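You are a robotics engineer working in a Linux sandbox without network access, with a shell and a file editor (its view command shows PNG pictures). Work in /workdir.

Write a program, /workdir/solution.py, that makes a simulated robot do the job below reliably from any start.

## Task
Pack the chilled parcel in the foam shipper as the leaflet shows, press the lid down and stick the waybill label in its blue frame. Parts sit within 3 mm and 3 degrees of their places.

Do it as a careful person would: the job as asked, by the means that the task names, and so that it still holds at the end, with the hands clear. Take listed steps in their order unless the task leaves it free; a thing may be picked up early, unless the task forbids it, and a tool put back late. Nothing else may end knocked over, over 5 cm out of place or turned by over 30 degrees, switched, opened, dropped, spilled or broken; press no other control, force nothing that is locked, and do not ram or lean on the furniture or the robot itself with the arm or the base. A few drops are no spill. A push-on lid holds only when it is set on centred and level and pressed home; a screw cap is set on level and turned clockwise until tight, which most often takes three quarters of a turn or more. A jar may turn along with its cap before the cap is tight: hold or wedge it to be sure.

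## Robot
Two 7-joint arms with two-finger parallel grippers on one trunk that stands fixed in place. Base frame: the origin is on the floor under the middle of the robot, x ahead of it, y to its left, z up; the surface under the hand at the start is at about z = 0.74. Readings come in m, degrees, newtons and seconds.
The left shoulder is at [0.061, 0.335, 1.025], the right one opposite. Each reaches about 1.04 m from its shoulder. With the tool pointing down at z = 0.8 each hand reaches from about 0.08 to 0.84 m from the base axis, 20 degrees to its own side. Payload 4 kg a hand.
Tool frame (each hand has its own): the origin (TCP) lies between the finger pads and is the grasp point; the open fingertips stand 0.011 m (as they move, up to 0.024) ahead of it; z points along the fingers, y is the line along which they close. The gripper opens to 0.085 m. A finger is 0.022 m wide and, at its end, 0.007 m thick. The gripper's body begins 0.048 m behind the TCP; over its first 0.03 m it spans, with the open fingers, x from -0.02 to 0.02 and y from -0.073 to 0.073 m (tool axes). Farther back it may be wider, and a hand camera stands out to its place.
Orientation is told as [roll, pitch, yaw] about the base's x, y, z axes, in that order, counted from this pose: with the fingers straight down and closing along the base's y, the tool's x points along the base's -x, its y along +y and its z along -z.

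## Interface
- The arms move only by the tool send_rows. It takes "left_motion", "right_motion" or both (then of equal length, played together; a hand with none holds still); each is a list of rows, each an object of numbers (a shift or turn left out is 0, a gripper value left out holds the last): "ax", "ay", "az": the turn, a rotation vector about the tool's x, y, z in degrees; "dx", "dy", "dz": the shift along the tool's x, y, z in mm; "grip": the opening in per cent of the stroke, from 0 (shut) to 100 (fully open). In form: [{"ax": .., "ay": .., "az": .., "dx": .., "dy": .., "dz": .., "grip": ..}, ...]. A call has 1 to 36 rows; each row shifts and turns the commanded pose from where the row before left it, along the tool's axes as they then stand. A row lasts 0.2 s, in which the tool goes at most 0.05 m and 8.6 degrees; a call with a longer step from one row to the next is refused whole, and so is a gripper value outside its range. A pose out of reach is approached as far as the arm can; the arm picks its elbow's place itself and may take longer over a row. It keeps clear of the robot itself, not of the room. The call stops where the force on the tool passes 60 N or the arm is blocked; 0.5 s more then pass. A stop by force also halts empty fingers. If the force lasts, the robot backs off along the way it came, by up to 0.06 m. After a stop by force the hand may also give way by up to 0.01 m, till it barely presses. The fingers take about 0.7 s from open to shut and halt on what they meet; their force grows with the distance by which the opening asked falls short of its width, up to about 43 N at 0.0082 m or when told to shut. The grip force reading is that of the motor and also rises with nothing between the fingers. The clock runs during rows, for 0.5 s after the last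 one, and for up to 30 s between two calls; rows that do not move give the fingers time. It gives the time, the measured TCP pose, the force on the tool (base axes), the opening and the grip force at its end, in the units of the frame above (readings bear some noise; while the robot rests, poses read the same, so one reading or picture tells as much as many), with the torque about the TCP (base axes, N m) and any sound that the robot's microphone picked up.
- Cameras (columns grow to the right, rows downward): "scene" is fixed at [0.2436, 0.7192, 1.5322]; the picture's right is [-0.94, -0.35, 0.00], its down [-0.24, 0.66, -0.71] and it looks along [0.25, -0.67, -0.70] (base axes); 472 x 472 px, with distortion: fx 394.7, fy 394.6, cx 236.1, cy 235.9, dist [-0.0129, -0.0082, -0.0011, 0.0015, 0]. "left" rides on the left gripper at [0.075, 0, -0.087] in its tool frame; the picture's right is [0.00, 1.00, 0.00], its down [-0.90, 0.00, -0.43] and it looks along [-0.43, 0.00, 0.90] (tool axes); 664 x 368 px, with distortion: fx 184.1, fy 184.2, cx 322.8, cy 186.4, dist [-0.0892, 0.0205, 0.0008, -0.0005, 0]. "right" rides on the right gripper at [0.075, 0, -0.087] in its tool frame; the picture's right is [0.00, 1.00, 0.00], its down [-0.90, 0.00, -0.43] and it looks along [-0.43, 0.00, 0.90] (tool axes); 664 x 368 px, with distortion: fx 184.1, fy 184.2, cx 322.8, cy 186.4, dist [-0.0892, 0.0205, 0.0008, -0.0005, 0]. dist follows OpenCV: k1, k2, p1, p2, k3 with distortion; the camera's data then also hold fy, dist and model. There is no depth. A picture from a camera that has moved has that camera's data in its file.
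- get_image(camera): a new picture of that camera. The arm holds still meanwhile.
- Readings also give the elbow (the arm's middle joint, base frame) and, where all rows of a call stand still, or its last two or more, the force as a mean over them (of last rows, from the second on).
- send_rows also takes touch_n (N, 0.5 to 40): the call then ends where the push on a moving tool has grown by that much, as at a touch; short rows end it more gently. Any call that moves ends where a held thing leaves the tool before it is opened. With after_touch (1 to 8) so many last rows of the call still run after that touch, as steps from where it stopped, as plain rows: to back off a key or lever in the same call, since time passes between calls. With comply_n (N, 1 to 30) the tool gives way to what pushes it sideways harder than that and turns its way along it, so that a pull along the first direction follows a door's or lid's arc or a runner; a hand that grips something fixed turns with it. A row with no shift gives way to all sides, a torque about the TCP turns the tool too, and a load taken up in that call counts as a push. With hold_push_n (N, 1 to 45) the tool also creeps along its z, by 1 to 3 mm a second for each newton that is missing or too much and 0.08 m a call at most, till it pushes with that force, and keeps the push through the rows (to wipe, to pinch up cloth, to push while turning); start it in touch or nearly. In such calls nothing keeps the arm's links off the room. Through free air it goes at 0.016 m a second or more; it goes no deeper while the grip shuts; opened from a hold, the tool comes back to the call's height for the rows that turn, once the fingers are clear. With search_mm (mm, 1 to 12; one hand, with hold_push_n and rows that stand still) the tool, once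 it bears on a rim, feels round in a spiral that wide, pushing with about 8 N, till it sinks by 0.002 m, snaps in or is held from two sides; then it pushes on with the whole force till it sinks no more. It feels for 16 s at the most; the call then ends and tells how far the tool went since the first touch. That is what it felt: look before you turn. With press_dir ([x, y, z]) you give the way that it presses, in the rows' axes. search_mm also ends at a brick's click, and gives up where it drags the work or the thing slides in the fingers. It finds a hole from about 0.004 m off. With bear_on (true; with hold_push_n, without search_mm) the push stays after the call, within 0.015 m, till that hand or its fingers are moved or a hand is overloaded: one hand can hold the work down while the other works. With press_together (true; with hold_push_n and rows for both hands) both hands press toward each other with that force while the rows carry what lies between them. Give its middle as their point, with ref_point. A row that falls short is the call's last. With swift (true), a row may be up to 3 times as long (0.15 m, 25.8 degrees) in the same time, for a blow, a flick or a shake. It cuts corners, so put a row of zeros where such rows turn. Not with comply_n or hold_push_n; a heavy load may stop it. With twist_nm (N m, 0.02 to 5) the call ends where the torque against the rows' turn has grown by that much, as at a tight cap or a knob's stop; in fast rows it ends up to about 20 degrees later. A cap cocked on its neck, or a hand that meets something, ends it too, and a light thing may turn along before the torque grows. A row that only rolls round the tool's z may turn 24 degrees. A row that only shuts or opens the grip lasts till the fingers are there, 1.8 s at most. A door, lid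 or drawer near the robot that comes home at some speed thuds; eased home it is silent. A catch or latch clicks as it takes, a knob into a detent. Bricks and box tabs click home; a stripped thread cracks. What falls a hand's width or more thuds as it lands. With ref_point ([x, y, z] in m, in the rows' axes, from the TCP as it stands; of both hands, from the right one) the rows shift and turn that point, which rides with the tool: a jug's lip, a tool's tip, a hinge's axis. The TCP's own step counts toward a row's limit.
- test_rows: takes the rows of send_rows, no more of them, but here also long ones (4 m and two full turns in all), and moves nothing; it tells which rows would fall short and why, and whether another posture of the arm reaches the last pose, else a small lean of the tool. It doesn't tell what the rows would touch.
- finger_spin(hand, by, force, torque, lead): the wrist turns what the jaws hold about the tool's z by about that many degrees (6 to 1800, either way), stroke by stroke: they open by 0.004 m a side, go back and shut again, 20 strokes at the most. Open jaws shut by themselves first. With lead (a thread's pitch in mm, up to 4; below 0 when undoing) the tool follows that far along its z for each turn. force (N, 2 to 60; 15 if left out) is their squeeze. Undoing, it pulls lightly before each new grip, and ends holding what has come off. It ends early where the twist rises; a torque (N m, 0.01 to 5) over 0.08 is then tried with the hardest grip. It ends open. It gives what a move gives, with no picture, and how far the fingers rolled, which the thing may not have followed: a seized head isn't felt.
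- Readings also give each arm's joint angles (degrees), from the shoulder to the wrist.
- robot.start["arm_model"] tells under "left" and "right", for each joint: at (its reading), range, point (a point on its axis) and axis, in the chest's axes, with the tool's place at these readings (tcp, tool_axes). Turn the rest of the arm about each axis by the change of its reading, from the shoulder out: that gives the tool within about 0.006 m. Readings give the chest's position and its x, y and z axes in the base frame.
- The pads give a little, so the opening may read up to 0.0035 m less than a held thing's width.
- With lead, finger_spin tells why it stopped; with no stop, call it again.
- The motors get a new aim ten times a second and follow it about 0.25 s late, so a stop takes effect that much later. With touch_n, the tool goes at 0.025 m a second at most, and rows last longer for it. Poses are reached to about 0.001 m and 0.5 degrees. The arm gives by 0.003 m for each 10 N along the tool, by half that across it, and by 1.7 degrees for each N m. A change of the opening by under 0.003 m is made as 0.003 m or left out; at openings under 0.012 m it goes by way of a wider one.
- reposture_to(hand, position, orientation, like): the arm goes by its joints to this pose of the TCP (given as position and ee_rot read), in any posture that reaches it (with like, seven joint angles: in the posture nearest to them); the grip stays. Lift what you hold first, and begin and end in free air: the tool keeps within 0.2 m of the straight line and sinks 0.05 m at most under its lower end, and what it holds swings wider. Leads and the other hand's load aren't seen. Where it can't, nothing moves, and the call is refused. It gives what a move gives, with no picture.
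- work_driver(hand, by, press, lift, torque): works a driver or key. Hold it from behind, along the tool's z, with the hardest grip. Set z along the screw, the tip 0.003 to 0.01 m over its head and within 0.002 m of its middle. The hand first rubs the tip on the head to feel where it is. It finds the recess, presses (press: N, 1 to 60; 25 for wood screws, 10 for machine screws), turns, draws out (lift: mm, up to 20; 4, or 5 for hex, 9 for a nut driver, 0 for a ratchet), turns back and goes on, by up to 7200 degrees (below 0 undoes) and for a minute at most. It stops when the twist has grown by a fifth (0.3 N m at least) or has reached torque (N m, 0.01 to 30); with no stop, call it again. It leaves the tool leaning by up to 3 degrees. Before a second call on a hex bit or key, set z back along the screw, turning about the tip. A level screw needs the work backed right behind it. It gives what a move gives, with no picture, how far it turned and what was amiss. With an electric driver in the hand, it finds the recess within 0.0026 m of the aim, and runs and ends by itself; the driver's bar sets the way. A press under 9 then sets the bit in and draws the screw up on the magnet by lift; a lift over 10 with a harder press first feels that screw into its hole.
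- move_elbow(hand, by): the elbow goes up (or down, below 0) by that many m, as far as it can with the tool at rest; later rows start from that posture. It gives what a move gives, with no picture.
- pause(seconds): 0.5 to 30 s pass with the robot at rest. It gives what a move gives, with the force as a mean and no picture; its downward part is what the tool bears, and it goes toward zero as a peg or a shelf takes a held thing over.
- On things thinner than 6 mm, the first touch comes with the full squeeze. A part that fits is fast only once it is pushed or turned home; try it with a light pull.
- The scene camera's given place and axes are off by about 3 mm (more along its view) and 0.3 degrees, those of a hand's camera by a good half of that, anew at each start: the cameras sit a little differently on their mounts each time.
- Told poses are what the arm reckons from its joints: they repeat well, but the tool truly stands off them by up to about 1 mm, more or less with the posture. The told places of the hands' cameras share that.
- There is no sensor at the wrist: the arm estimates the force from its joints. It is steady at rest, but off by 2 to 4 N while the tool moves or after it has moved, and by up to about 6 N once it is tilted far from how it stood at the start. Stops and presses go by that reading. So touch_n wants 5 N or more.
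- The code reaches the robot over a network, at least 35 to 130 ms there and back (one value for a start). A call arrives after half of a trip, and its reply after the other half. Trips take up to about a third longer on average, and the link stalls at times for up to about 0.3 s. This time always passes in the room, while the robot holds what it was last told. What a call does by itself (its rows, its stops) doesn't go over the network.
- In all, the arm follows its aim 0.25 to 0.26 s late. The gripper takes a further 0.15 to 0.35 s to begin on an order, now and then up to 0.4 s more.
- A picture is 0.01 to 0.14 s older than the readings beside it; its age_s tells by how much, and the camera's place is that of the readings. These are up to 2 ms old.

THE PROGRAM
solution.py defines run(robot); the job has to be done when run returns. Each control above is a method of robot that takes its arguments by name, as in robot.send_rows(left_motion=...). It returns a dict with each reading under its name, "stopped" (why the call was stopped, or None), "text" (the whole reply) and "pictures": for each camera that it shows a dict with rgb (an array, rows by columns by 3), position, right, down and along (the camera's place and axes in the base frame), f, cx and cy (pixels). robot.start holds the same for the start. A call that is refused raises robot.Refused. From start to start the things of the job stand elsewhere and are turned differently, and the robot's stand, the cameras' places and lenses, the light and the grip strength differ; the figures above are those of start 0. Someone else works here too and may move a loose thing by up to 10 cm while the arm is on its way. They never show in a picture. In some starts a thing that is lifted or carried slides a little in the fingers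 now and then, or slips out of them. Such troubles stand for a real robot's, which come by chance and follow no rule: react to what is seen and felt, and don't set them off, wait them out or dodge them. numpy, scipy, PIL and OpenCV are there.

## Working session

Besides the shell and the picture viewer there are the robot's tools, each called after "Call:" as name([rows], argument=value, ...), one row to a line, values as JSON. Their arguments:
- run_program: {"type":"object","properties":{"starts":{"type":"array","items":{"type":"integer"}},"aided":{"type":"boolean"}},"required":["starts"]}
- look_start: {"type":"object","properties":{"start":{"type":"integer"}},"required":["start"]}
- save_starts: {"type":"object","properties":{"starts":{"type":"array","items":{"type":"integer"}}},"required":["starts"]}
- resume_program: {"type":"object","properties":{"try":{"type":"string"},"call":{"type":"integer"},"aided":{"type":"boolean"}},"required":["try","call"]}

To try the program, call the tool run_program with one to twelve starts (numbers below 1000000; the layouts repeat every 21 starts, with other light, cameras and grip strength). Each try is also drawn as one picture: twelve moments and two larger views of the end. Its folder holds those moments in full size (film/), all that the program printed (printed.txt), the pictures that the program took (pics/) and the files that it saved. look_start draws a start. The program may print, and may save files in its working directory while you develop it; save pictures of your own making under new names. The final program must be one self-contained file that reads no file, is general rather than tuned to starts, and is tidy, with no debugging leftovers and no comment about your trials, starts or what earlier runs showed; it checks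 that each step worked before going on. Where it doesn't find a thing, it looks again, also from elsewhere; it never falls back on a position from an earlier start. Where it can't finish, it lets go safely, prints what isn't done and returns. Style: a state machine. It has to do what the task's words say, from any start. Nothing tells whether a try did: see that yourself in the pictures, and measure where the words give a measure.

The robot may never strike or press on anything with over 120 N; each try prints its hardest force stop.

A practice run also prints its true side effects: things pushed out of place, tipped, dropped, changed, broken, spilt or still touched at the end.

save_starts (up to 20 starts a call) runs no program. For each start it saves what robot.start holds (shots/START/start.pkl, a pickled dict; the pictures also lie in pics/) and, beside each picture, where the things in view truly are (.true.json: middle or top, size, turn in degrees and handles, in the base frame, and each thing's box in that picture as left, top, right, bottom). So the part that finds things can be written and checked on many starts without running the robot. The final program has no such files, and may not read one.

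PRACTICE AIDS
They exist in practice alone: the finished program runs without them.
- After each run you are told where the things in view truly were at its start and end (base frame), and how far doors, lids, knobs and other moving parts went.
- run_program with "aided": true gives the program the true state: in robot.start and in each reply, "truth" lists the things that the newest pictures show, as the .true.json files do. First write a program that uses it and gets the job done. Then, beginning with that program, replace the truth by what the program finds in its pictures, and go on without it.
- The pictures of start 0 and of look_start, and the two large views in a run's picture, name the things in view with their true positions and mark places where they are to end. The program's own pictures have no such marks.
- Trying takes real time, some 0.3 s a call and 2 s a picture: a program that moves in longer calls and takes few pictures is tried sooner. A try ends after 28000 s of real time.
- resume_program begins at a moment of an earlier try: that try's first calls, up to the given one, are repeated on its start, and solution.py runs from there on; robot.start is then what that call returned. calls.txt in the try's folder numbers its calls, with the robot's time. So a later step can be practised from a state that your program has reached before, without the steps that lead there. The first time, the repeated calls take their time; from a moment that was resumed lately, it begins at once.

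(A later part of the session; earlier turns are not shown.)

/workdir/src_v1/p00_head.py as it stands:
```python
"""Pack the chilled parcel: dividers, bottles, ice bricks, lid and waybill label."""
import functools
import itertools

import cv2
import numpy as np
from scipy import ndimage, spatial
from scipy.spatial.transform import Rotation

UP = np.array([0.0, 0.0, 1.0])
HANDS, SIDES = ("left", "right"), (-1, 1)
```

```bash
cd /workdir && ls && wc -l src/*.py && cat mk.sh && cat dev/d_log.py
```

```text
__pycache__
cam.py
dev
ev.py
kin0.py
last.sh
lay.py
lg.sh
mk.sh
mont.py
pics
runs
rv.py
shots
solution.py
src
src_v1
start0
v
   13 src/p00_head.py
   12 src/p05_const.py
   92 src/p10_geom.py
   73 src/p20_kin.py
   40 src/p25_hand.py
  117 src/p30_view.py
  197 src/p35_fit.py
  137 src/p40_kinds.py
   84 src/p45_room.py
  228 src/p50_arm.py
  173 src/p60_plan.py
  126 src/p65_label.py
   83 src/p68_find.py
  470 src/p70_job.py
 1845 total
#!/bin/bash
# development build: mk.sh [extra files]
cd /workdir; cat src/p*.py dev/d_log.py "$@" > solution.py; python3 -m py_compile solution.py


# ================= development wrapper (not part of the final program) =================
import pickle, time, traceback, os, sys
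_LOG = open('log.txt', 'w', buffering=1)
def dlog(*a): print(*a, file=_LOG)
NAMES = {SHIPPER: 'foam shipper', LID: 'foam lid', LABEL: 'waybill label', CHILLI: 'chilli sauce bottle', HONEY: 'honey bottle',
         BRICK: 'ice brick', LONG_DIVIDER: 'long divider', SHORT_DIVIDER: 'short divider'}
def print(*a, **k):
    import builtins
    if k or not str(a[0]).split(':')[0].islower(): builtins.print(*[str(x)[:150] if not k else x for x in a], **k)
def r1(v, k=1000): return np.round(np.array(v) * k, 1).tolist()
class Spy:
    def __init__(s, robot, n0=0):
        s._r, s.Refused, s.start, s.n, s.truth, s.pics, s.state, s.job = robot, robot.Refused, robot.start, n0, robot.start.get('truth'), [], '', None
        s.first = {}; s.end = Pose()
    def __getattr__(s, name):
        f = getattr(s._r, name)
        def call(**kw):
            r = f(**kw); s.n += 1
            if name == 'get_image':
                s.truth = r.get('truth')
                s.pics.append((s.state, kw['camera'], r['pictures'][kw['camera']], {k: v for k, v in s.job.link.readings.items() if k not in ('pictures', 'truth', 'arm_model')}, s.truth, s.n))
                with open('pics.pkl', 'ab') as fh: pickle.dump(s.pics.pop(), fh)
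                s.report(kw['camera'])
            elif name == 'test_rows':
                if 'fall short' in r['text']: dlog('  #%d test' % s.n, r['text'][:230])
            else:
                h = kw.get('hand') or ('left' if 'left_motion' in kw else 'right')
                if h + '_position' in r:
                    extra = [l for l in r['text'].split('\n') if l and not any(l.startswith(k) for k in ('clock', 'left_', 'right_', 'chest', 'left joints', 'right joints'))]
                    dlog('  #%d t%.1f %s %s n%d' % (s.n, r['clock'], name[:5], h[0], len(kw.get(h + '_motion', []))), r[h + '_position'], 'F', r[h + '_contact_force'], 'w', r[h + '_gripper_width'], r[h + '_grasp_force'],
                         'q', np.round(r[h + '_joint angles']).astype(int).tolist(), ' '.join(extra)[:200])
            return r
        return call
    def true(s, thing, near):
        T = [t for t in s.truth or [] if t['name'] == NAMES.get(thing.kind)]
        return min(T, key=lambda t: np.linalg.norm(np.array(t['centre']) - near), default=None)
    def report(s, cam):
        job = s.job; plan = job.plan
        msg = '  #%d pic %s' % (s.n, cam)
        lab = isinstance(plan, LabelPlan)
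        if lab: s.end = plan.end; plan = None
        if s.truth and not plan and job.room.one(LID):
            T = {t['name']: t for t in s.truth}; a, b = T.get('waybill label'), T.get('foam lid')
            if a and b:
                fr = (job.room.one(LID).pose @ s.end).R
                msg += ' | label-lid %s yaw %.1f tilt %s z %s lid tilt %s' % (r1((np.array(a['centre']) - b['centre']) @ fr), wrap(a['yaw'] + 90 - b['yaw'], 180), a['tilt'], a['foot_top_z'], b['tilt'])
            if b: msg += ' | lid true-believed %s' % r1(np.array(b['centre']) - job.room.one(LID).pose.at([0, 0, 0.037]))
        if s.truth and s.state in ('recover', 'seek'): tr(s, NAMES.get(plan.thing.kind) if plan else '')
        if s.truth and plan:
            th = plan.thing; held = bool(plan.arm.load)
            pose = plan.arm.pose @ plan.in_hand if held else th.pose
            mid = pose.at([0, 0, th.kind.height / 2]); t = s.true(th, mid)
            if t:
                frame = plan.arm.pose.R if held else job.room.one(SHIPPER).pose.R if th.place else np.eye(3)
                yaw = wrap(t['yaw'] + (90 if th.kind in (BRICK, LABEL) else 0) - pose.yaw, 180) if th.kind.period else 0
                msg += ' | true-believed %s %s yaw %.1f tilt %s' % ('tool' if held else 'box' if th.place else 'base', r1((np.array(t['centre']) - mid) @ frame), yaw, t['tilt'])
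            sh = job.room.one(SHIPPER); t = s.true(sh, sh.pose.p)
            if t: msg += ' | shipper %s %.1f' % (r1((np.array(t['centre']) - sh.pose.p)[:2]), wrap(t['yaw'] - sh.pose.yaw, 180))
        dlog(msg)
_fit_init = Fit.__init__
def _fit(self, shape, guess, *a, **k):
    _fit_init(self, shape, guess, *a, **k)
    fr = sys._getframe(1)
    if fr.f_code.co_name == '<genexpr>': fr = sys._getframe(2)
    caller = fr.f_code.co_name
    if caller not in ('find', '<listcomp>', 'racked', 'find_rack', 'find_lid') and not (caller == 'note_slide' and self.share < 0.45):
        R = fr.f_locals['tool'].R if caller == 'note_slide' else np.eye(3)
        if caller == 'note_slide': guess = fr.f_locals['held']
        dlog('     fit[%s] share %.2f n%d shift %s turn %.1f' % (caller, self.share, self.seen, r1((self.pose.p - guess.p) @ R), self.pose.angle_to(guess)))
Fit.__init__ = _fit
_match = Print.match
_minimize = optimize.minimize
class optimize:
    @staticmethod
    def minimize(*a, **k):
        r = _minimize(*a, **k); dlog('     match', np.round(r.x, 1).tolist(), round(float(-r.fun), 2)); return r
def _m(self, *a, **k):
    return _match(self, *a, **k)
Print.match = _m
KIND_LIST = [SHIPPER, LID, LABEL, RACK, CHILLI, HONEY, BRICK, LONG_DIVIDER, SHORT_DIVIDER]
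class Pk(pickle.Pickler):
    def persistent_id(s, o):
        if isinstance(o, Kind): return ('kind', o.name)
        if isinstance(o, Place) and o in PACKING: return ('place', PACKING.index(o))
        if o is LABEL_PLACE: return ('labelplace', 0)
        if isinstance(o, View): return ('none', 0)
        if isinstance(o, Link): return ('link', 0)
        if type(o).__name__ in ('Pose', 'Thing', 'Room', 'Arm', 'Kinematics', 'Plan', 'Grasp', 'Place') and False: return None
class Un(pickle.Unpickler):
    def persistent_load(s, p): return [k for k in KIND_LIST if k.name == p[1]][0] if p[0] == 'kind' else PACKING[p[1]] if p[0] == 'place' else LABEL_PLACE if p[0] == 'labelplace' else None if p[0] == 'none' else s.link
    def find_class(s, m, n): return globals()[n] if n in globals() and isinstance(globals()[n], type) else super().find_class(m, n)
def snapshot(job, state, n):
    import types
    mod = sys.modules.setdefault(Pose.__module__, types.ModuleType(Pose.__module__))
    for k, v in globals().items():
        if isinstance(v, type) and v.__module__ == Pose.__module__: setattr(mod, k, v)
    os.makedirs('snap', exist_ok=True)
    with open('snap/%04d_%s.pkl' % (n, state), 'wb') as f:
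        Pk(f).dump({k: v for k, v in job.__dict__.items() if not callable(v)})
RESUME = None; STOP_AT = None; HOOK = None
def run(robot):
    spy = Spy(robot)
    if RESUME:
        spy.n = int(os.path.basename(RESUME[0]).split('_')[0])
        job = Job.__new__(Job); link = Link(spy); u = Un(open(RESUME[0], 'rb')); u.link = link
        job.__dict__.update(dict(views={}, print=None, pressed=set(), surveys=1)); job.__dict__.update(u.load()); job.link = link
        if job.__dict__.get('lid_pressed'): job.pressed.add(LID)
        for a in job.arms: a.calibrated = True; a.__dict__.setdefault('load', None)
        if not hasattr(job.room, 'furniture'):
            rack = job.room.one(RACK).pose
            job.room.furniture = [(Pose(), [TABLE_TOP, TRUNK]), (rack @ LEAFLET_FOOT, [LEAFLET]), (rack, NEXT_STATIONS + [BACK_WALL])]
    else:
        job = Job(spy)
    spy.job = job
    def traced(name):
        f = getattr(Job, name)
        def state():
            spy.state = name; t0 = time.process_time()
            p = job.plan
            dlog('== %s #%d t%.1f %s' % (name, spy.n, job.link.readings.get('clock', 0), ('%s %s pitch %d lean %d depth %d cost %.0f' % (p.thing.kind.name, p.arm.hand, np.degrees(np.arcsin(p.grasp.tool.R[2, 0])), p.grasp.tipped.tilt, p.grasp.depth * 1000, p.cost)) if p and name == 'approach' else ''))
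            if name == 'let_go': dlog('     LETGO', r1((p.arm.pose.p - p.put(job.room).p) @ job.room.one(SHIPPER).pose.R))
            if name in SNAP_STATES: snapshot(job, name, spy.n)
            if STOP_AT and STOP_AT(job, name): return None
            try:
                return f(job)
            except Setback as e:
                dlog('!! setback', e); raise
        state.__name__ = name
        return state
    for name in STATE_NAMES:
        if hasattr(Job, name): setattr(job, name, traced(name))
    try:
        if HOOK: HOOK(job, spy)
        else: job.run(getattr(job, RESUME[1])) if RESUME else job.run()
    except Exception:
        dlog(traceback.format_exc()); print(traceback.format_exc()[-600:])
    dlog('== end t%.1f' % job.link.readings.get('clock', 0))
STATE_NAMES = 'survey take_stock seek choose approach take carry insert set_lid let_go inspect inspect_lid press_lid recover retry show_divider seek_shipper sight_label pinch_label post_watcher lay_label stick_label press_label inspect_label finish'.split()
SNAP_STATES = 'choose recover seek pinch_label post_watcher lay_label stick_label show_divider'.split()
def tr(spy, *names):
    for t in spy.truth or []:
        if t['name'] in names: dlog('     truth', t['name'], t['centre'], 'yaw', t['yaw'], 'tilt', t['tilt'], t['foot_top_z'], t['size'])
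def snap_path(run, n):
    import glob
    return glob.glob('/workdir/runs/%s/snap/%04d_*.pkl' % (run, n))[0]
def relink(job, spy):
    job.link = Link(spy)
    for a in job.arms: a.link = job.link
```

```bash
cd /workdir && cat src/p00_head.py src/p05_const.py src/p10_geom.py src/p20_kin.py src/p25_hand.py
```

```text
"""Pack the chilled parcel: dividers, bottles, ice bricks, lid and waybill label."""
import contextlib
import copy
import functools
import itertools

import cv2
import numpy as np
from scipy import ndimage, optimize, spatial
from scipy.spatial.transform import Rotation

UP = np.array([0.0, 0.0, 1.0])
HANDS, SIDES = ("left", "right"), (-1, 1)
# Sizes in metres. A thing's origin is the middle of its underside, its x its long level axis.
TABLE = 0.740
SHIPPER_HALF = (0.1365, 0.078)          # outside of the shipper and of the lid
CAVITY_HALF = (0.119, 0.0605)
CROSS_WALL = 0.093                      # the walls between the bottles' bay and the brick pockets
FLOOR, WALL_TOP, LEDGE, LIP, CAPS = 0.015, 0.042, 0.054, 0.063, 0.093
LID_TOP, HANDLE_TOP = 0.0555, 0.074
HANDLE_AT, HANDLE_HALF = 0.101, (0.011, 0.035)
FRAME_HALF, FRAME_LINE = (0.0745, 0.0555), 0.004
LABEL_HALF, LABEL_LEVEL = (0.065, 0.046), 0.0755
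RACK_HALF, RACK_TOP, RACK_SLOTS = (0.099, 0.058), 0.005, (-0.026, 0.012, 0.050)
FULL_OPENING = 0.085


# ---------------------------------------------------------------- geometry

def unit(v):
    v = np.asarray(v, float)
    return v / np.linalg.norm(v, axis=-1, keepdims=True)


def turn(axis, degrees):
    """Rotation matrix of a turn about an axis."""
    return Rotation.from_rotvec(unit(axis) * degrees, degrees=True).as_matrix()


def turn_vector(R):
    """Rotation vector of a matrix, in degrees."""
    return Rotation.from_matrix(R).as_rotvec(degrees=True)


def heading(degrees):
    return np.array([np.cos(np.radians(degrees)), np.sin(np.radians(degrees)), 0.0])


def bearing(v):
    return float(np.degrees(np.arctan2(v[1], v[0])))


def wrap(degrees, period=360.0):
    return (degrees + period / 2) % period - period / 2


class Pose:
    """A rigid frame: its origin p and its axes, the columns of R."""

    def __init__(self, p=(0, 0, 0), R=None):
        self.p = np.array(p, float)
        self.R = np.eye(3) if R is None else np.array(R, float)

    @staticmethod
    def flat(x, y, z, yaw):
        return Pose((x, y, z), turn(UP, yaw))

    def __matmul__(self, other):
        return Pose(self.p + self.R @ other.p, self.R @ other.R)

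    def inv(self):
        return Pose(-self.R.T @ self.p, self.R.T)

    def at(self, points):
        """Own coordinates to outer ones."""
        return np.asarray(points, float) @ self.R.T + self.p

    def local(self, points):
        """Outer coordinates to own ones."""
        return (np.asarray(points, float) - self.p) @ self.R

    def moved(self, shift):
        return Pose(self.p + shift, self.R)

    def raised(self, height):
        return self.moved(UP * height)

    def at_height(self, z):
        return self.raised(z - self.p[2])

    def nudged(self, step):
        """Shifted by step[:3] and turned by step[3:] (radians) about its origin, in outer axes."""
        return Pose(self.p + step[:3], Rotation.from_rotvec(step[3:6]).as_matrix() @ self.R)

    def angle_to(self, other):
        return float(np.linalg.norm(turn_vector(self.R.T @ other.R)))

    @property
    def yaw(self):
        return bearing(self.R[:, 0])

    @property
    def tilt(self):
        return float(np.degrees(np.arccos(np.clip(self.R[2, 2], -1, 1))))


def apart(a, b):
    """The level distance between two poses."""
    return float(np.hypot(*(a.p - b.p)[:2]))


def hand_axes(camera_side, pitch=0.0, lean=0.0):
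    """Tool axes: fingers down with the camera toward the bearing camera_side, then swung toward the
    camera's side by pitch (about the closing line) and toward the tool's y by lean."""
    x = heading(camera_side)
    R = np.column_stack([x, np.cross(-UP, x), -UP])
    return R @ turn((0, 1, 0), pitch) @ turn((-1, 0, 0), lean)


# ---------------------------------------------------------------- arm kinematics

def spin_z(a):
    c, s, o = np.cos(a), np.sin(a), np.zeros_like(a)
    return np.stack([c, -s, o, s, c, o, o, o, o + 1], -1).reshape(a.shape + (3, 3))


def spin_y(a):
    c, s, o = np.cos(a), np.sin(a), np.zeros_like(a)
    return np.stack([c, o, s, o, o + 1, o, -s, o, c], -1).reshape(a.shape + (3, 3))


class Kinematics:
    """A shoulder-elbow-wrist model of one arm, taken from the arm model that the robot tells."""

    SWIVELS = np.radians(np.arange(-80.0, 81.0, 8.0))

    def __init__(self, model, chest):
        self.model, self.chest = model, chest
        self.limits = np.array(model["range"], float)
        tool, points, axes = self.forward(np.zeros(7))
        self.shoulder = np.array([points[0][0], points[0][1], points[1][2]])
        self.upper = points[3][2] - points[1][2]
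        self.fore = points[5][2] - points[3][2]
        self.hand = tool.p[2] - points[5][2]
        self.signs = np.sign(axes[:, 1] + axes[:, 2])
        self.flange = tool.R
        self.outward = np.sign(self.shoulder[1])

    def forward(self, q):
        """The tool's pose, and each joint's point and axis, at these joint angles."""
        m, link, points, axes = self.model, self.chest, [], []
        for point, axis, zero, angle in zip(m["point"], m["axis"], m["at"], q):
            points.append(link.at(point))
            axes.append(link.R @ unit(axis))
            R = turn(axis, angle - zero)
            link = link @ Pose(np.array(point) - R @ point, R)
        return link @ Pose(m["tcp"], np.array(m["tool_axes"]).T), np.array(points), np.array(axes)

    def wrist(self, pose):
        """Where the wrist is for a tool pose, counted from the shoulder."""
        return pose.p - self.hand * pose.R[:, 2] - self.shoulder

    def posture(self, pose, longest=0.722):
        """The easiest joint angles for a pose and their cost, or (None, inf) if it is out of reach."""
        wrist = self.wrist(pose)
        d = np.linalg.norm(wrist)
        if not 0.275 < d < longest:
            return None, np.inf
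        n = wrist / d
        top = unit(UP - n * n[2])
        side = np.cross(top, n) * self.outward
        along = (d * d + self.upper ** 2 - self.fore ** 2) / (2 * d)
        swivel = self.SWIVELS[:, None]
        elbow = n * along + np.sqrt(self.upper ** 2 - along ** 2) * (top * np.cos(swivel) + side * np.sin(swivel))
        a1, a2 = np.arctan2(elbow[:, 1], elbow[:, 0]), np.arccos(elbow[:, 2] / self.upper)
        R = spin_z(a1) @ spin_y(a2)
        fore = np.einsum("nji,nj->ni", R, (wrist - elbow) / self.fore)
        a3, a4 = np.arctan2(fore[:, 1], fore[:, 0]), np.arccos(np.clip(fore[:, 2], -1, 1))
        W = (R @ spin_z(a3) @ spin_y(a4)).transpose(0, 2, 1) @ pose.R @ self.flange.T
        a5, a6 = np.arctan2(W[:, 1, 2], W[:, 0, 2]), np.arccos(np.clip(W[:, 2, 2], -1, 1))
        a7 = np.arctan2(W[:, 2, 1], -W[:, 2, 0])
        both = [(a1, a2, a3, a4, a5, a6, a7), (a1, a2, a3, a4, a5 + np.pi, -a6, a7 + np.pi)]
        q = wrap(np.degrees(np.vstack([np.stack(a, 1) for a in both]))) * self.signs
        room = np.minimum(q - self.limits[:, 0], self.limits[:, 1] - q)
        cost = (np.tile((np.degrees(self.SWIVELS) - 12) / 40, 2) ** 2 + (q[:, 4] / 100) ** 4 + (q[:, 6] / 140) ** 4
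                + (np.clip(20 - np.abs(q[:, 5]), 0, None) / 20) ** 2
                + (np.clip(20 - room, 0, None) ** 2).sum(1) / 150 + (max(d - 0.68, 0) / 0.03) ** 2)
        cost[room.min(1) < 5] = np.inf
        best = int(np.argmin(cost))
        return (q[best], float(cost[best])) if np.isfinite(cost[best]) else (None, np.inf)


# ---------------------------------------------------------------- the hand's shape

def box_corners(x, y, z):
    return np.array([(a, b, c) for a in x for b in y for c in z], float)


def circle(radius, z, count=28):
    return np.array([radius * heading(360 * (k + 0.5) / count) + z * UP for k in range(count)])


def tip_ahead(opening):
    """How far the fingertips stand ahead of the TCP: they swing forward as they shut."""
    return np.sqrt(0.05715 ** 2 - (opening / 2 - 0.005) ** 2) - 0.0325


def finger_sections(opening):
    """Cross sections of one finger from its tip back to the palm, each as four corners in tool axes."""
    y, tip = opening / 2, tip_ahead(opening)
    rows = [(tip, y, y + 0.007, 0.011), (tip - 0.019, y, y + 0.010, 0.011), (tip - 0.036, y, y + 0.016, 0.014),
            (tip - 0.050, 0.6 * y, y + 0.030, 0.020), (-0.062, 0.0, 0.054 + 0.45 * y, 0.020),
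            (-0.085, 0.0, 0.054 + 0.45 * y, 0.020)]
    return [box_corners((-x, x), (inner, outer), (z,)) for z, inner, outer, x in rows]


@functools.lru_cache(maxsize=None)
def hand_points(opening):
    """Points over the fingers, palm, wrist and camera in tool axes, for checking the room around them."""
    s = finger_sections(opening)
    finger = np.vstack([a + (b - a) * t for a, b in zip(s, s[1:]) for t in (0, 0.33, 0.67)] + s[-1:])
    finger = np.vstack([finger, finger * [0, 1, 1]])
    return np.vstack([finger, finger * [1, -1, 1]]
                     + [circle(r, -z, 12) for z, r in ((0.085, 0.038), (0.12, 0.044), (0.17, 0.047),
                                                       (0.22, 0.047), (0.27, 0.047), (0.32, 0.05))]
                     + [box_corners((0.058,), (-0.02, 0.02), (-0.092,)),
                        box_corners((0.092,), (-0.02, 0.02), (-0.076,)),
                        box_corners((0.106,), (-0.02, 0.02), (-0.105,)),
                        box_corners((0.085,), (-0.046, 0, 0.046), (-0.150, -0.185)),
                        box_corners((-0.062,), (-0.025, 0.025), (-0.090, -0.135))])
```

```bash
cd /workdir && sed -n 1,420p src/p70_job.py
```

```text
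# ---------------------------------------------------------------- the job

MOST_SETBACKS, MOST_SURVEYS = 20, 5
# A part that doesn't go in is tried a little aside, in the shipper's axes.
NUDGES = 0.0015 * np.array([(0, 0, 0), (0, 0, 0), (1, 0, 0), (-1, 0, 0), (0, 1, 0), (0, -1, 0)])


class Job:
    """A state machine: each state is a method that does one step, checks it and gives the next state.
    A step that fails raises a Setback, which leads to the state `recover`."""

    def __init__(self, robot):
        self.link, self.room = Link(robot), Room()
        self.arms = [Arm(self.link, hand) for hand in HANDS]
        self.views, self.pressed = {}, set()
        self.plan = self.print = None
        self.setbacks = self.surveys = 0

    def run(self, state=None):
        state = state or self.survey
        while state:
            try:
                state = state()
            except Setback as setback:
                print(f"{state.__name__}: {setback}")
                self.setbacks += 1
                state = self.recover if self.setbacks <= MOST_SETBACKS else self.finish

    def free_arms(self):
        return [arm for arm in self.arms if not arm.load]

    def use(self, arm):
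        """Makes this arm the working one, and puts the other out of the way."""
        self.arms.sort(key=lambda other: other is not arm)
        self.arms[1].retire(self.room)
        return arm

    def look_round(self, spot):
        """Two views of a spot from above, with a free arm."""
        arm, views = self.use(self.free_arms()[0]), []
        ahead = bearing(spot - arm.kinematics.shoulder)
        for side in sorted((ahead - 45, ahead + 45), key=lambda side: -heading(side) @ arm.aim.R[:, 0]):
            pose = Pose(spot - 0.12 * heading(side), hand_axes(side, 20)).at_height(1.0)
            arm.travel(arm.within_reach(pose), self.room)
            views.append(arm.look())
        return views

    def look_down(self, spot, spin=0):
        """A close view of a spot from above, with a free arm."""
        arm = self.use(self.free_arms()[0])
        axes = hand_axes(bearing(arm.aim.R[:, 0]) + spin)
        arm.travel(arm.within_reach(Pose(spot - 0.03 * axes[:, 0], axes).at_height(spot[2] + 0.15)), self.room)
        return arm.look()

    def find_shipper(self):
        """Looks for the open shipper round its last place."""
        last = self.room.one(SHIPPER).pose
        views = self.look_round(last.p)
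        if not sight_shipper(self.room, views, [pose for pose, _ in SHIPPER.spot(views, around(last, 0.16), 4)]):
            raise Setback("the shipper isn't in sight")

    # ---- taking stock

    def survey(self):
        """Each arm looks over its half of the bench, each time from a little elsewhere."""
        shift = np.array([(0, 0), (-0.09, 0.07), (0.04, -0.07)][self.surveys % 3])
        self.surveys += 1
        for arm in sorted(self.free_arms(), key=lambda arm: -abs(arm.pose.p[1])):
            if arm in self.views:
                continue
            self.use(arm)
            out, views = arm.kinematics.outward, []
            for x, y, side in ((0.56, 0.42, -90), (0.56, 0.18, -90), (0.58, 0.04, 0)):
                pose = Pose((x + shift[0], out * (y + shift[1]), 1.03), hand_axes(out * side))
                arm.travel(arm.within_reach(pose), self.room)
                views.append(arm.look())
            if not arm.calibrated:
                self.calibrate(arm, views)
            self.views[arm] = views
        return self.take_stock

    def calibrate(self, arm, views):
        """Takes the camera's colour cast from the table, and its mount error from close looks at the shipper."""
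        gain = (TABLE_COLOUR / np.median(np.vstack([view.table_colours() for view in views]), 0)).astype(np.float32)
        arm.gain = arm.gain * gain
        for view in views:
            view.rgb *= gain
        pose = spot_shipper(views)
        if not pose:
            raise Setback("the shipper isn't in sight")
        for side, height in ((-60, 0.92), (10, 0.90), (100, 0.88)):
            axes = hand_axes(-arm.kinematics.outward * side)
            arm.travel(arm.within_reach(Pose(pose.p - 0.025 * axes[:, 0], axes).at_height(height)), self.room)
            views.append(arm.look())
        mount, pose = calibrate(views, SHIPPER.shape, pose, arm.mount)
        fits = [Fit(SHIPPER.shape, pose, [view], ON_LEVEL / 100, reaches=(2,)) for view in views]
        if any(fit.seen > 100 and fit.share < 0.5 for fit in fits) or not all(fit.good() for fit in fits[-3:]):
            raise Setback("the shipper's pictures don't agree")
        arm.mount, arm.calibrated = mount, True
        self.room.things = [Thing(SHIPPER, pose)]

    def take_stock(self):
        """Notes all things that aren't packed yet."""
        room, views, self.views = self.room, sum(self.views.values(), []), {}
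        if not room.one(RACK):
            rack = find_rack(views)
            if not rack:
                raise Setback("the divider rack isn't in sight")
            room.furnish(rack, views)
        held = [arm.load.thing for arm in self.arms if arm.load]
        room.things = [thing for thing in room.things if thing.place or thing.kind in (SHIPPER, RACK) or thing in held]
        rack = room.one(RACK).pose
        room.things += [Thing(kind, fit.pose) for kind, fit in racked(rack, views)]
        area = (*BENCH[:2], rack.p[1] - 0.52, rack.p[1] + 0.58)
        for kind, count in STOCK.items():
            fits = [fit for fit in kind.find(views, area, count + 1) if not room.in_shipper(fit.pose)]
            room.things += [Thing(kind, fit.pose) for fit in fits[:count - len(room.all(kind))]]
        for label in room.loose(LABEL):
            room.dispenser = label.pose = label.pose if label.pose.R[0, 0] > 0 else label.pose @ Pose.flat(0, 0, 0, 180)
        return self.choose

    def look_again(self):
        return self.survey if self.surveys < MOST_SURVEYS else self.finish

    def choose(self):
        """Picks the next step of the leaflet."""
        room, self.plan = self.room, None
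        if not all(map(room.at, PACKING)):
            return self.plan_move
        if LID not in self.pressed:
            return self.press_lid
        if room.at(LABEL_PLACE):
            return self.inspect_label if LABEL in self.pressed else self.press_label
        self.plan = next((arm.load for arm in self.arms if arm.load), None)
        if self.plan:
            return self.post_watcher
        return self.sight_label if room.one(LABEL) else self.look_again

    # ---- packing

    def plan_move(self):
        room, shipper, arms = self.room, self.room.one(SHIPPER).pose, self.free_arms()
        place = next(place for place in PACKING if not room.at(place))
        loose, target = sorted(room.loose(place.kind), key=lambda thing: apart(thing.pose, shipper)), shipper @ place.pose
        plans = itertools.chain((best_plan(room, arms, thing, GRASPS[thing.kind], target, place) for thing in loose),
                                (staging_plan(room, arms, thing, target) for thing in loose))
        self.plan = next(filter(None, plans), None)
        return self.approach if self.plan else self.look_again

    def approach(self):
        plan, arm = self.plan, self.use(self.plan.arm)
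        planned = plan.thing.pose
        arm.travel(arm.within_reach(plan.pick().raised(plan.grasp.depth + 0.018)), self.room, plan.grasp.opening)
        if not locate(self.room, plan.thing, [arm.look()]):
            raise Setback(f"the {plan.thing.kind.name} isn't where it was")
        if apart(planned, plan.thing.pose) > 0.008 or planned.angle_to(plan.thing.pose) > 8:
            return self.choose
        return self.take

    def take(self):
        plan, arm = self.plan, self.plan.arm
        pick = plan.pick()
        arm.go(pick.raised(plan.grasp.depth + 0.005))
        if not arm.line(pick, 0.005, touch_n=10):
            raise Setback("the fingers met something")
        arm.settle(pick)
        arm.grip(0)
        if plan.thing.kind is LID:
            arm.follow([arm.aim])
        if not plan.is_held():
            arm.grip(plan.grasp.opening)
            raise Setback(f"the fingers missed the {plan.thing.kind.name}")
        arm.load = plan
        if not plan.grasp.tipped.tilt:
            plan.note_hold(arm.pose)
        arm.line(arm.aim.moved((plan.thing.pose @ plan.grasp.tipped).R[:, 2] * 0.02), 0.007)
        return self.carry

    def carry(self):
        """Brings the thing over the shipper, and looks at both."""
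        plan, arm, room = self.plan, self.use(self.plan.arm), self.room
        kind = plan.thing.kind
        above = plan.put(room).raised(room.highest(plan.thing) + HEADROOM - plan.target(room).p[2])
        if kind is LID:
            above = above.moved(0.14 * above.R[:, 1] * np.sign(above.R[:, 1] @ (plan.pick().p - above.p) or 1))
        if plan.is_held():
            arm.travel(arm.within_reach(above), room)
        if not plan.is_held():
            raise Setback(f"the {kind.name} has slipped out")
        view = arm.look()
        if kind not in DIVIDERS:
            plan.note_slide(view, plan.held_kind().shape)
        view.hide(arm.pose.at(plan.outline()))
        if plan.place.packed and not sight_shipper(room, [view]):
            return self.seek_shipper
        return self.set_lid if plan.place is LID_PLACE else self.insert

    def seek_shipper(self):
        self.find_shipper()
        return self.carry

    def line_up(self, entry):
        """Brings the held thing over its place and down to the entry. Gives by how much the aim must lead."""
        arm = self.plan.arm
        if apart(arm.aim, entry) > 0.004 or arm.aim.angle_to(entry) > 2:
            arm.go(arm.within_reach(entry.at_height(max(arm.aim.p[2], entry.p[2] + 0.015))))
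        if not arm.line(entry, 0.005, touch_n=8):
            raise Setback(f"the {self.plan.thing.kind.name} met something above its place")
        return arm.settle(entry).p - entry.p

    def insert(self):
        """Lowers the thing till it touches, which must be where it stands on the floor."""
        plan, arm, room = self.plan, self.plan.arm, self.room
        axes = room.one(SHIPPER).pose.R
        put, bias = plan.put(room).moved(axes @ NUDGES[plan.tries % len(NUDGES)]), axes @ plan.place.bias
        rim = TABLE + LIP - plan.target(room).p[2] if plan.place.packed else 0.0
        put = put.moved(self.line_up(put.moved(bias).raised(rim + 0.005)))
        corners = [arm.aim]
        if plan.place.packed:
            corners += [put.moved(bias).raised(rim - 0.006), put.raised(rim - 0.012), put.raised(0.006)]
        path = [pose for a, b in zip(corners, corners[1:]) for pose in between(a, b, 0.004)]
        arm.follow(path + between(corners[-1], put.raised(-0.01), 0.002), touch_n=8)
        if not plan.is_held() or abs(arm.pose.p[2] - plan.put(room).p[2]) > 0.005:
            raise Setback(f"the {plan.thing.kind.name} doesn't go in")
        return self.let_go

    def set_lid(self):
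        """A squeezed lid is too narrow for the shipper: it is set on the bottles' caps and sinks as it is let go."""
        plan, arm = self.plan, self.plan.arm
        put, end = plan.put(self.room), plan.target(self.room).R[:, 0] * np.sign(plan.grasp.tool.p[0])
        put = put.moved(-0.0007 * end)
        put = put.moved(self.line_up(put.raised(CAPS - LEDGE + 0.008)))
        arm.line(put.raised(CAPS - LEDGE + 0.001 if plan.held_kind() is SQUEEZED_LID else 0.0), 0.003, touch_n=8)
        return self.let_go

    def let_go(self):
        plan, arm, room = self.plan, self.plan.arm, self.room
        plan.thing.pose, plan.thing.place = plan.target(room), plan.place if plan.place.packed else None
        arm.let_go()
        clear = arm.aim.raised(plan.grasp.depth + 0.008)
        above = arm.within_reach(clear.at_height(room.highest() + 0.06))
        arm.follow(between(arm.aim, clear, 0.012) + between(clear, above, 0.03))
        arm.grip(FULL_OPENING)
        if not plan.place.packed:
            return self.choose
        return self.inspect_lid if plan.place is LID_PLACE else self.inspect

    def inspect(self):
        """Checks that the part stands in its place; in doubt, from other sides."""
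        thing, left_at, view = self.plan.thing, self.plan.thing.pose, self.plan.arm.look()
        if sight_shipper(self.room, [view]) and stands_packed(thing, view):
            return self.choose
        self.find_shipper()
        if any(stands_packed(thing, self.look_down(thing.pose.p, spin)) for spin in (0, -90)):
            return self.choose
        thing.pose, thing.place = left_at, None
        raise Setback(f"the {thing.kind.name} isn't in its place")

    # ---- the lid

    def inspect_lid(self):
        """Checks that the lid lies level and flush on the shipper. If not, it counts as loose where it lies."""
        room, lid, self.plan = self.room, self.room.one(LID), None
        fit = Fit(LID.shape, lid.pose, [self.look_down(lid.pose.p)], ANYHOW, reaches=(8, 4, 2, 2))
        pose = fit.pose if fit.good(0.7) else find_lid(self.look_round(lid.pose.p), lid.pose)
        if pose and np.abs(pose.at(slab(SHIPPER_HALF, 0, 0))[:, 2] - TABLE - LEDGE).max() < 0.004:
            flush = Pose.flat(*pose.p[:2], TABLE, pose.yaw)
            room.move(room.one(SHIPPER), flush)
            room.move(lid, flush.raised(LEDGE))
            lid.place = LID_PLACE
            return self.choose
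        lid.place = None
        self.pressed.discard(LID)
        if pose:
            room.move(lid, pose)
        else:
            room.things.remove(lid)
        raise Setback("the lid isn't seated")

    def press(self, spots, forces):
        arm, pads = easiest_press(self.room, self.free_arms(), spots)
        if not arm:
            raise Setback("the lid can't be reached")
        self.use(arm).press(pads, forces, self.room)

    def press_lid(self):
        self.press(self.room.one(LID).pose.at([(x, 0, LID_TOP) for x in (0, 0.06, -0.06)]), (35, 18, 18))
        self.pressed.add(LID)
        return self.inspect_lid

    # ---- the label

    def sight_label(self):
        """Finds the label on its feeder and learns its print."""
        room, label = self.room, self.room.one(LABEL)
        arm = self.use(min(self.arms, key=lambda arm: np.linalg.norm(arm.kinematics.shoulder - label.pose.p)))
        arm.travel(arm.within_reach(label.pose @ Pose((-0.09, 0, 0.06), hand_axes(0, 30))), room)
        view, last = arm.look(), label.pose
        if not locate(room, label, [view]):
            room.things.remove(label)
            raise Setback("the label isn't on its feeder")
        room.dispenser = label.pose
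        if apart(label.pose, last) > 0.015:
            return self.sight_label
        self.print, self.plan = Print(view, label.pose), label_plan(room, self.arms)
        if not self.plan:
            raise Setback("the label can't be reached")
        return self.pinch_label

    def pinch_label(self):
        """Takes the label by the end that stands out from the feeder."""
        plan, arm, room = self.plan, self.use(self.plan.arm), self.room
        pinch = plan.pick()
        before = pinch.moved(-0.03 * plan.thing.pose.R[:, 0])
        arm.travel(before, room, LABEL_OPENING)
        came = arm.line(pinch, 0.006, touch_n=10)
        if came:
            arm.settle(pinch)
            arm.grip(0)
        if not came or arm.width > 0.008:
            arm.grip(LABEL_OPENING)
            arm.line(before, 0.006)
            raise Setback("the fingers met the feeder")
        arm.line(pinch.raised(0.03), 0.005)
        arm.line(arm.within_reach(before.raised(0.19)), 0.015)
        if locate(room, plan.thing, [arm.look()]):
            raise Setback("the label stayed on its feeder")
        arm.load = plan
        return self.post_watcher

    def post_watcher(self):
        """The free hand takes up a post from which it sees the frame, and checks that the lid is where it was."""
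        plan, room, watcher = self.plan, self.room, self.free_arms()[0]
        bodies = [plan.arm.body(pose) for pose in [plan.arm.aim] + plan.arc(room, plan.hanging + 20, LAID)[::6]]
        posts = lookouts(room, watcher, plan.frame(room), bodies)
        path = next(filter(None, (watcher.way(post, room) for post in posts[2 * plan.tries:][:10])), None)
        if not path or not watcher.follow(path, FULL_OPENING):
            raise Setback("there is no post from which to watch the label")
        if not sight_frame(watcher.look(), plan.frame(room)):
            raise Setback("the lid isn't where it was")
        return self.lay_label

    def steer_label(self, rise, looks):
        """Slides the label on its far edge till the watcher sees it in line with the frame. Tells whether it is."""
        plan, arm, room, watcher = self.plan, self.plan.arm, self.room, self.free_arms()[0]
        for _ in range(looks):
            view = watcher.look()
            view.hide_hand(arm.pose, arm.width)
            off = self.print.match(view, plan.frame(room), max(rise, 0))
            if not off or np.linalg.norm(off.p) < 0.001 and abs(off.yaw) < 1:
                return bool(off)
            plan.shift = off.inv() @ plan.shift
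            arm.line(plan.laying(room, rise), 0.003)
        return False

    def lay_label(self):
        """Sets the hanging label down on its far edge, where the glue doesn't take yet, and steers it into place."""
        plan, arm, room = self.plan, self.plan.arm, self.room
        arc = plan.arc(room, plan.hanging, STEEP)
        arm.travel(arc[0].raised(0.03), room)
        if not arm.follow(between(arm.aim, arc[0], 0.01) + arc[1:]) or not self.steer_label(STEEP, 6):
            plan.shift = Pose()
            raise Setback("the label isn't seen in line with its frame")
        return self.stick_label

    def stick_label(self):
        """Lays the label out and lets go. From here on the glue may take, so the label is never lifted again."""
        plan, arm, room = self.plan, self.plan.arm, self.room
        for first, last, looks in ((STEEP, SHALLOW, 4), (SHALLOW, LAID, 2)):
            arm.follow(plan.arc(room, first, last))
            self.steer_label(last, looks)
        plan.thing.pose, plan.thing.place = plan.frame(room), LABEL_PLACE
        arm.let_go()
        arm.line(arm.aim.moved(-0.04 * arm.aim.R[:, 2]), 0.005)
        arm.lift(0.06)
        return self.choose

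    def press_label(self):
        spots = [(x, y, 0) for x in (0.026, 0.052, 0, -0.026, -0.052) for y in (0, 0.034, -0.034)]
        self.press(self.room.one(LABEL).pose.at(spots), itertools.repeat(12))
        self.pressed.add(LABEL)
        return self.inspect_lid

    def inspect_label(self):
        """Checks that the label lies in its frame. One that is stuck amiss can only be told of."""
        label = self.room.one(LABEL)
        off = self.print.match(self.look_down(self.room.one(LID).pose.p), label.pose)
        if not off or np.linalg.norm(off.p) > 0.003 or abs(off.yaw) > 3:
            label.place = None
        return self.finish

    # ---- when a step has failed

    def recover(self):
        """Takes the hands up, and goes on with what is still held or looks for what isn't."""
        plan, room = self.plan, self.room
        for arm in self.arms:
            arm.line(arm.within_reach(arm.aloft(arm.aim, room)), 0.012)
        if not all(arm.calibrated for arm in self.arms) or not room.one(RACK):
            return self.survey
        if plan:
            plan.tries += 1
        if room.at(LID_PLACE):
            return self.inspect_lid
        if not plan or plan.thing.place:
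            return self.choose
        return self.retry if plan.arm.load else self.seek

    def retry(self):
        plan, thing = self.plan, self.plan.thing
        if not plan.is_held():
            below = (plan.arm.pose @ plan.in_hand).at_height(thing.pose.p[2])
            if apart(below, plan.target(self.room)) < 0.01:
                return self.let_go
            plan.arm.load = None
            if apart(below, thing.pose) > 0.01:
                thing.pose = Pose.flat(*below.p, below.yaw)
            return self.seek
```

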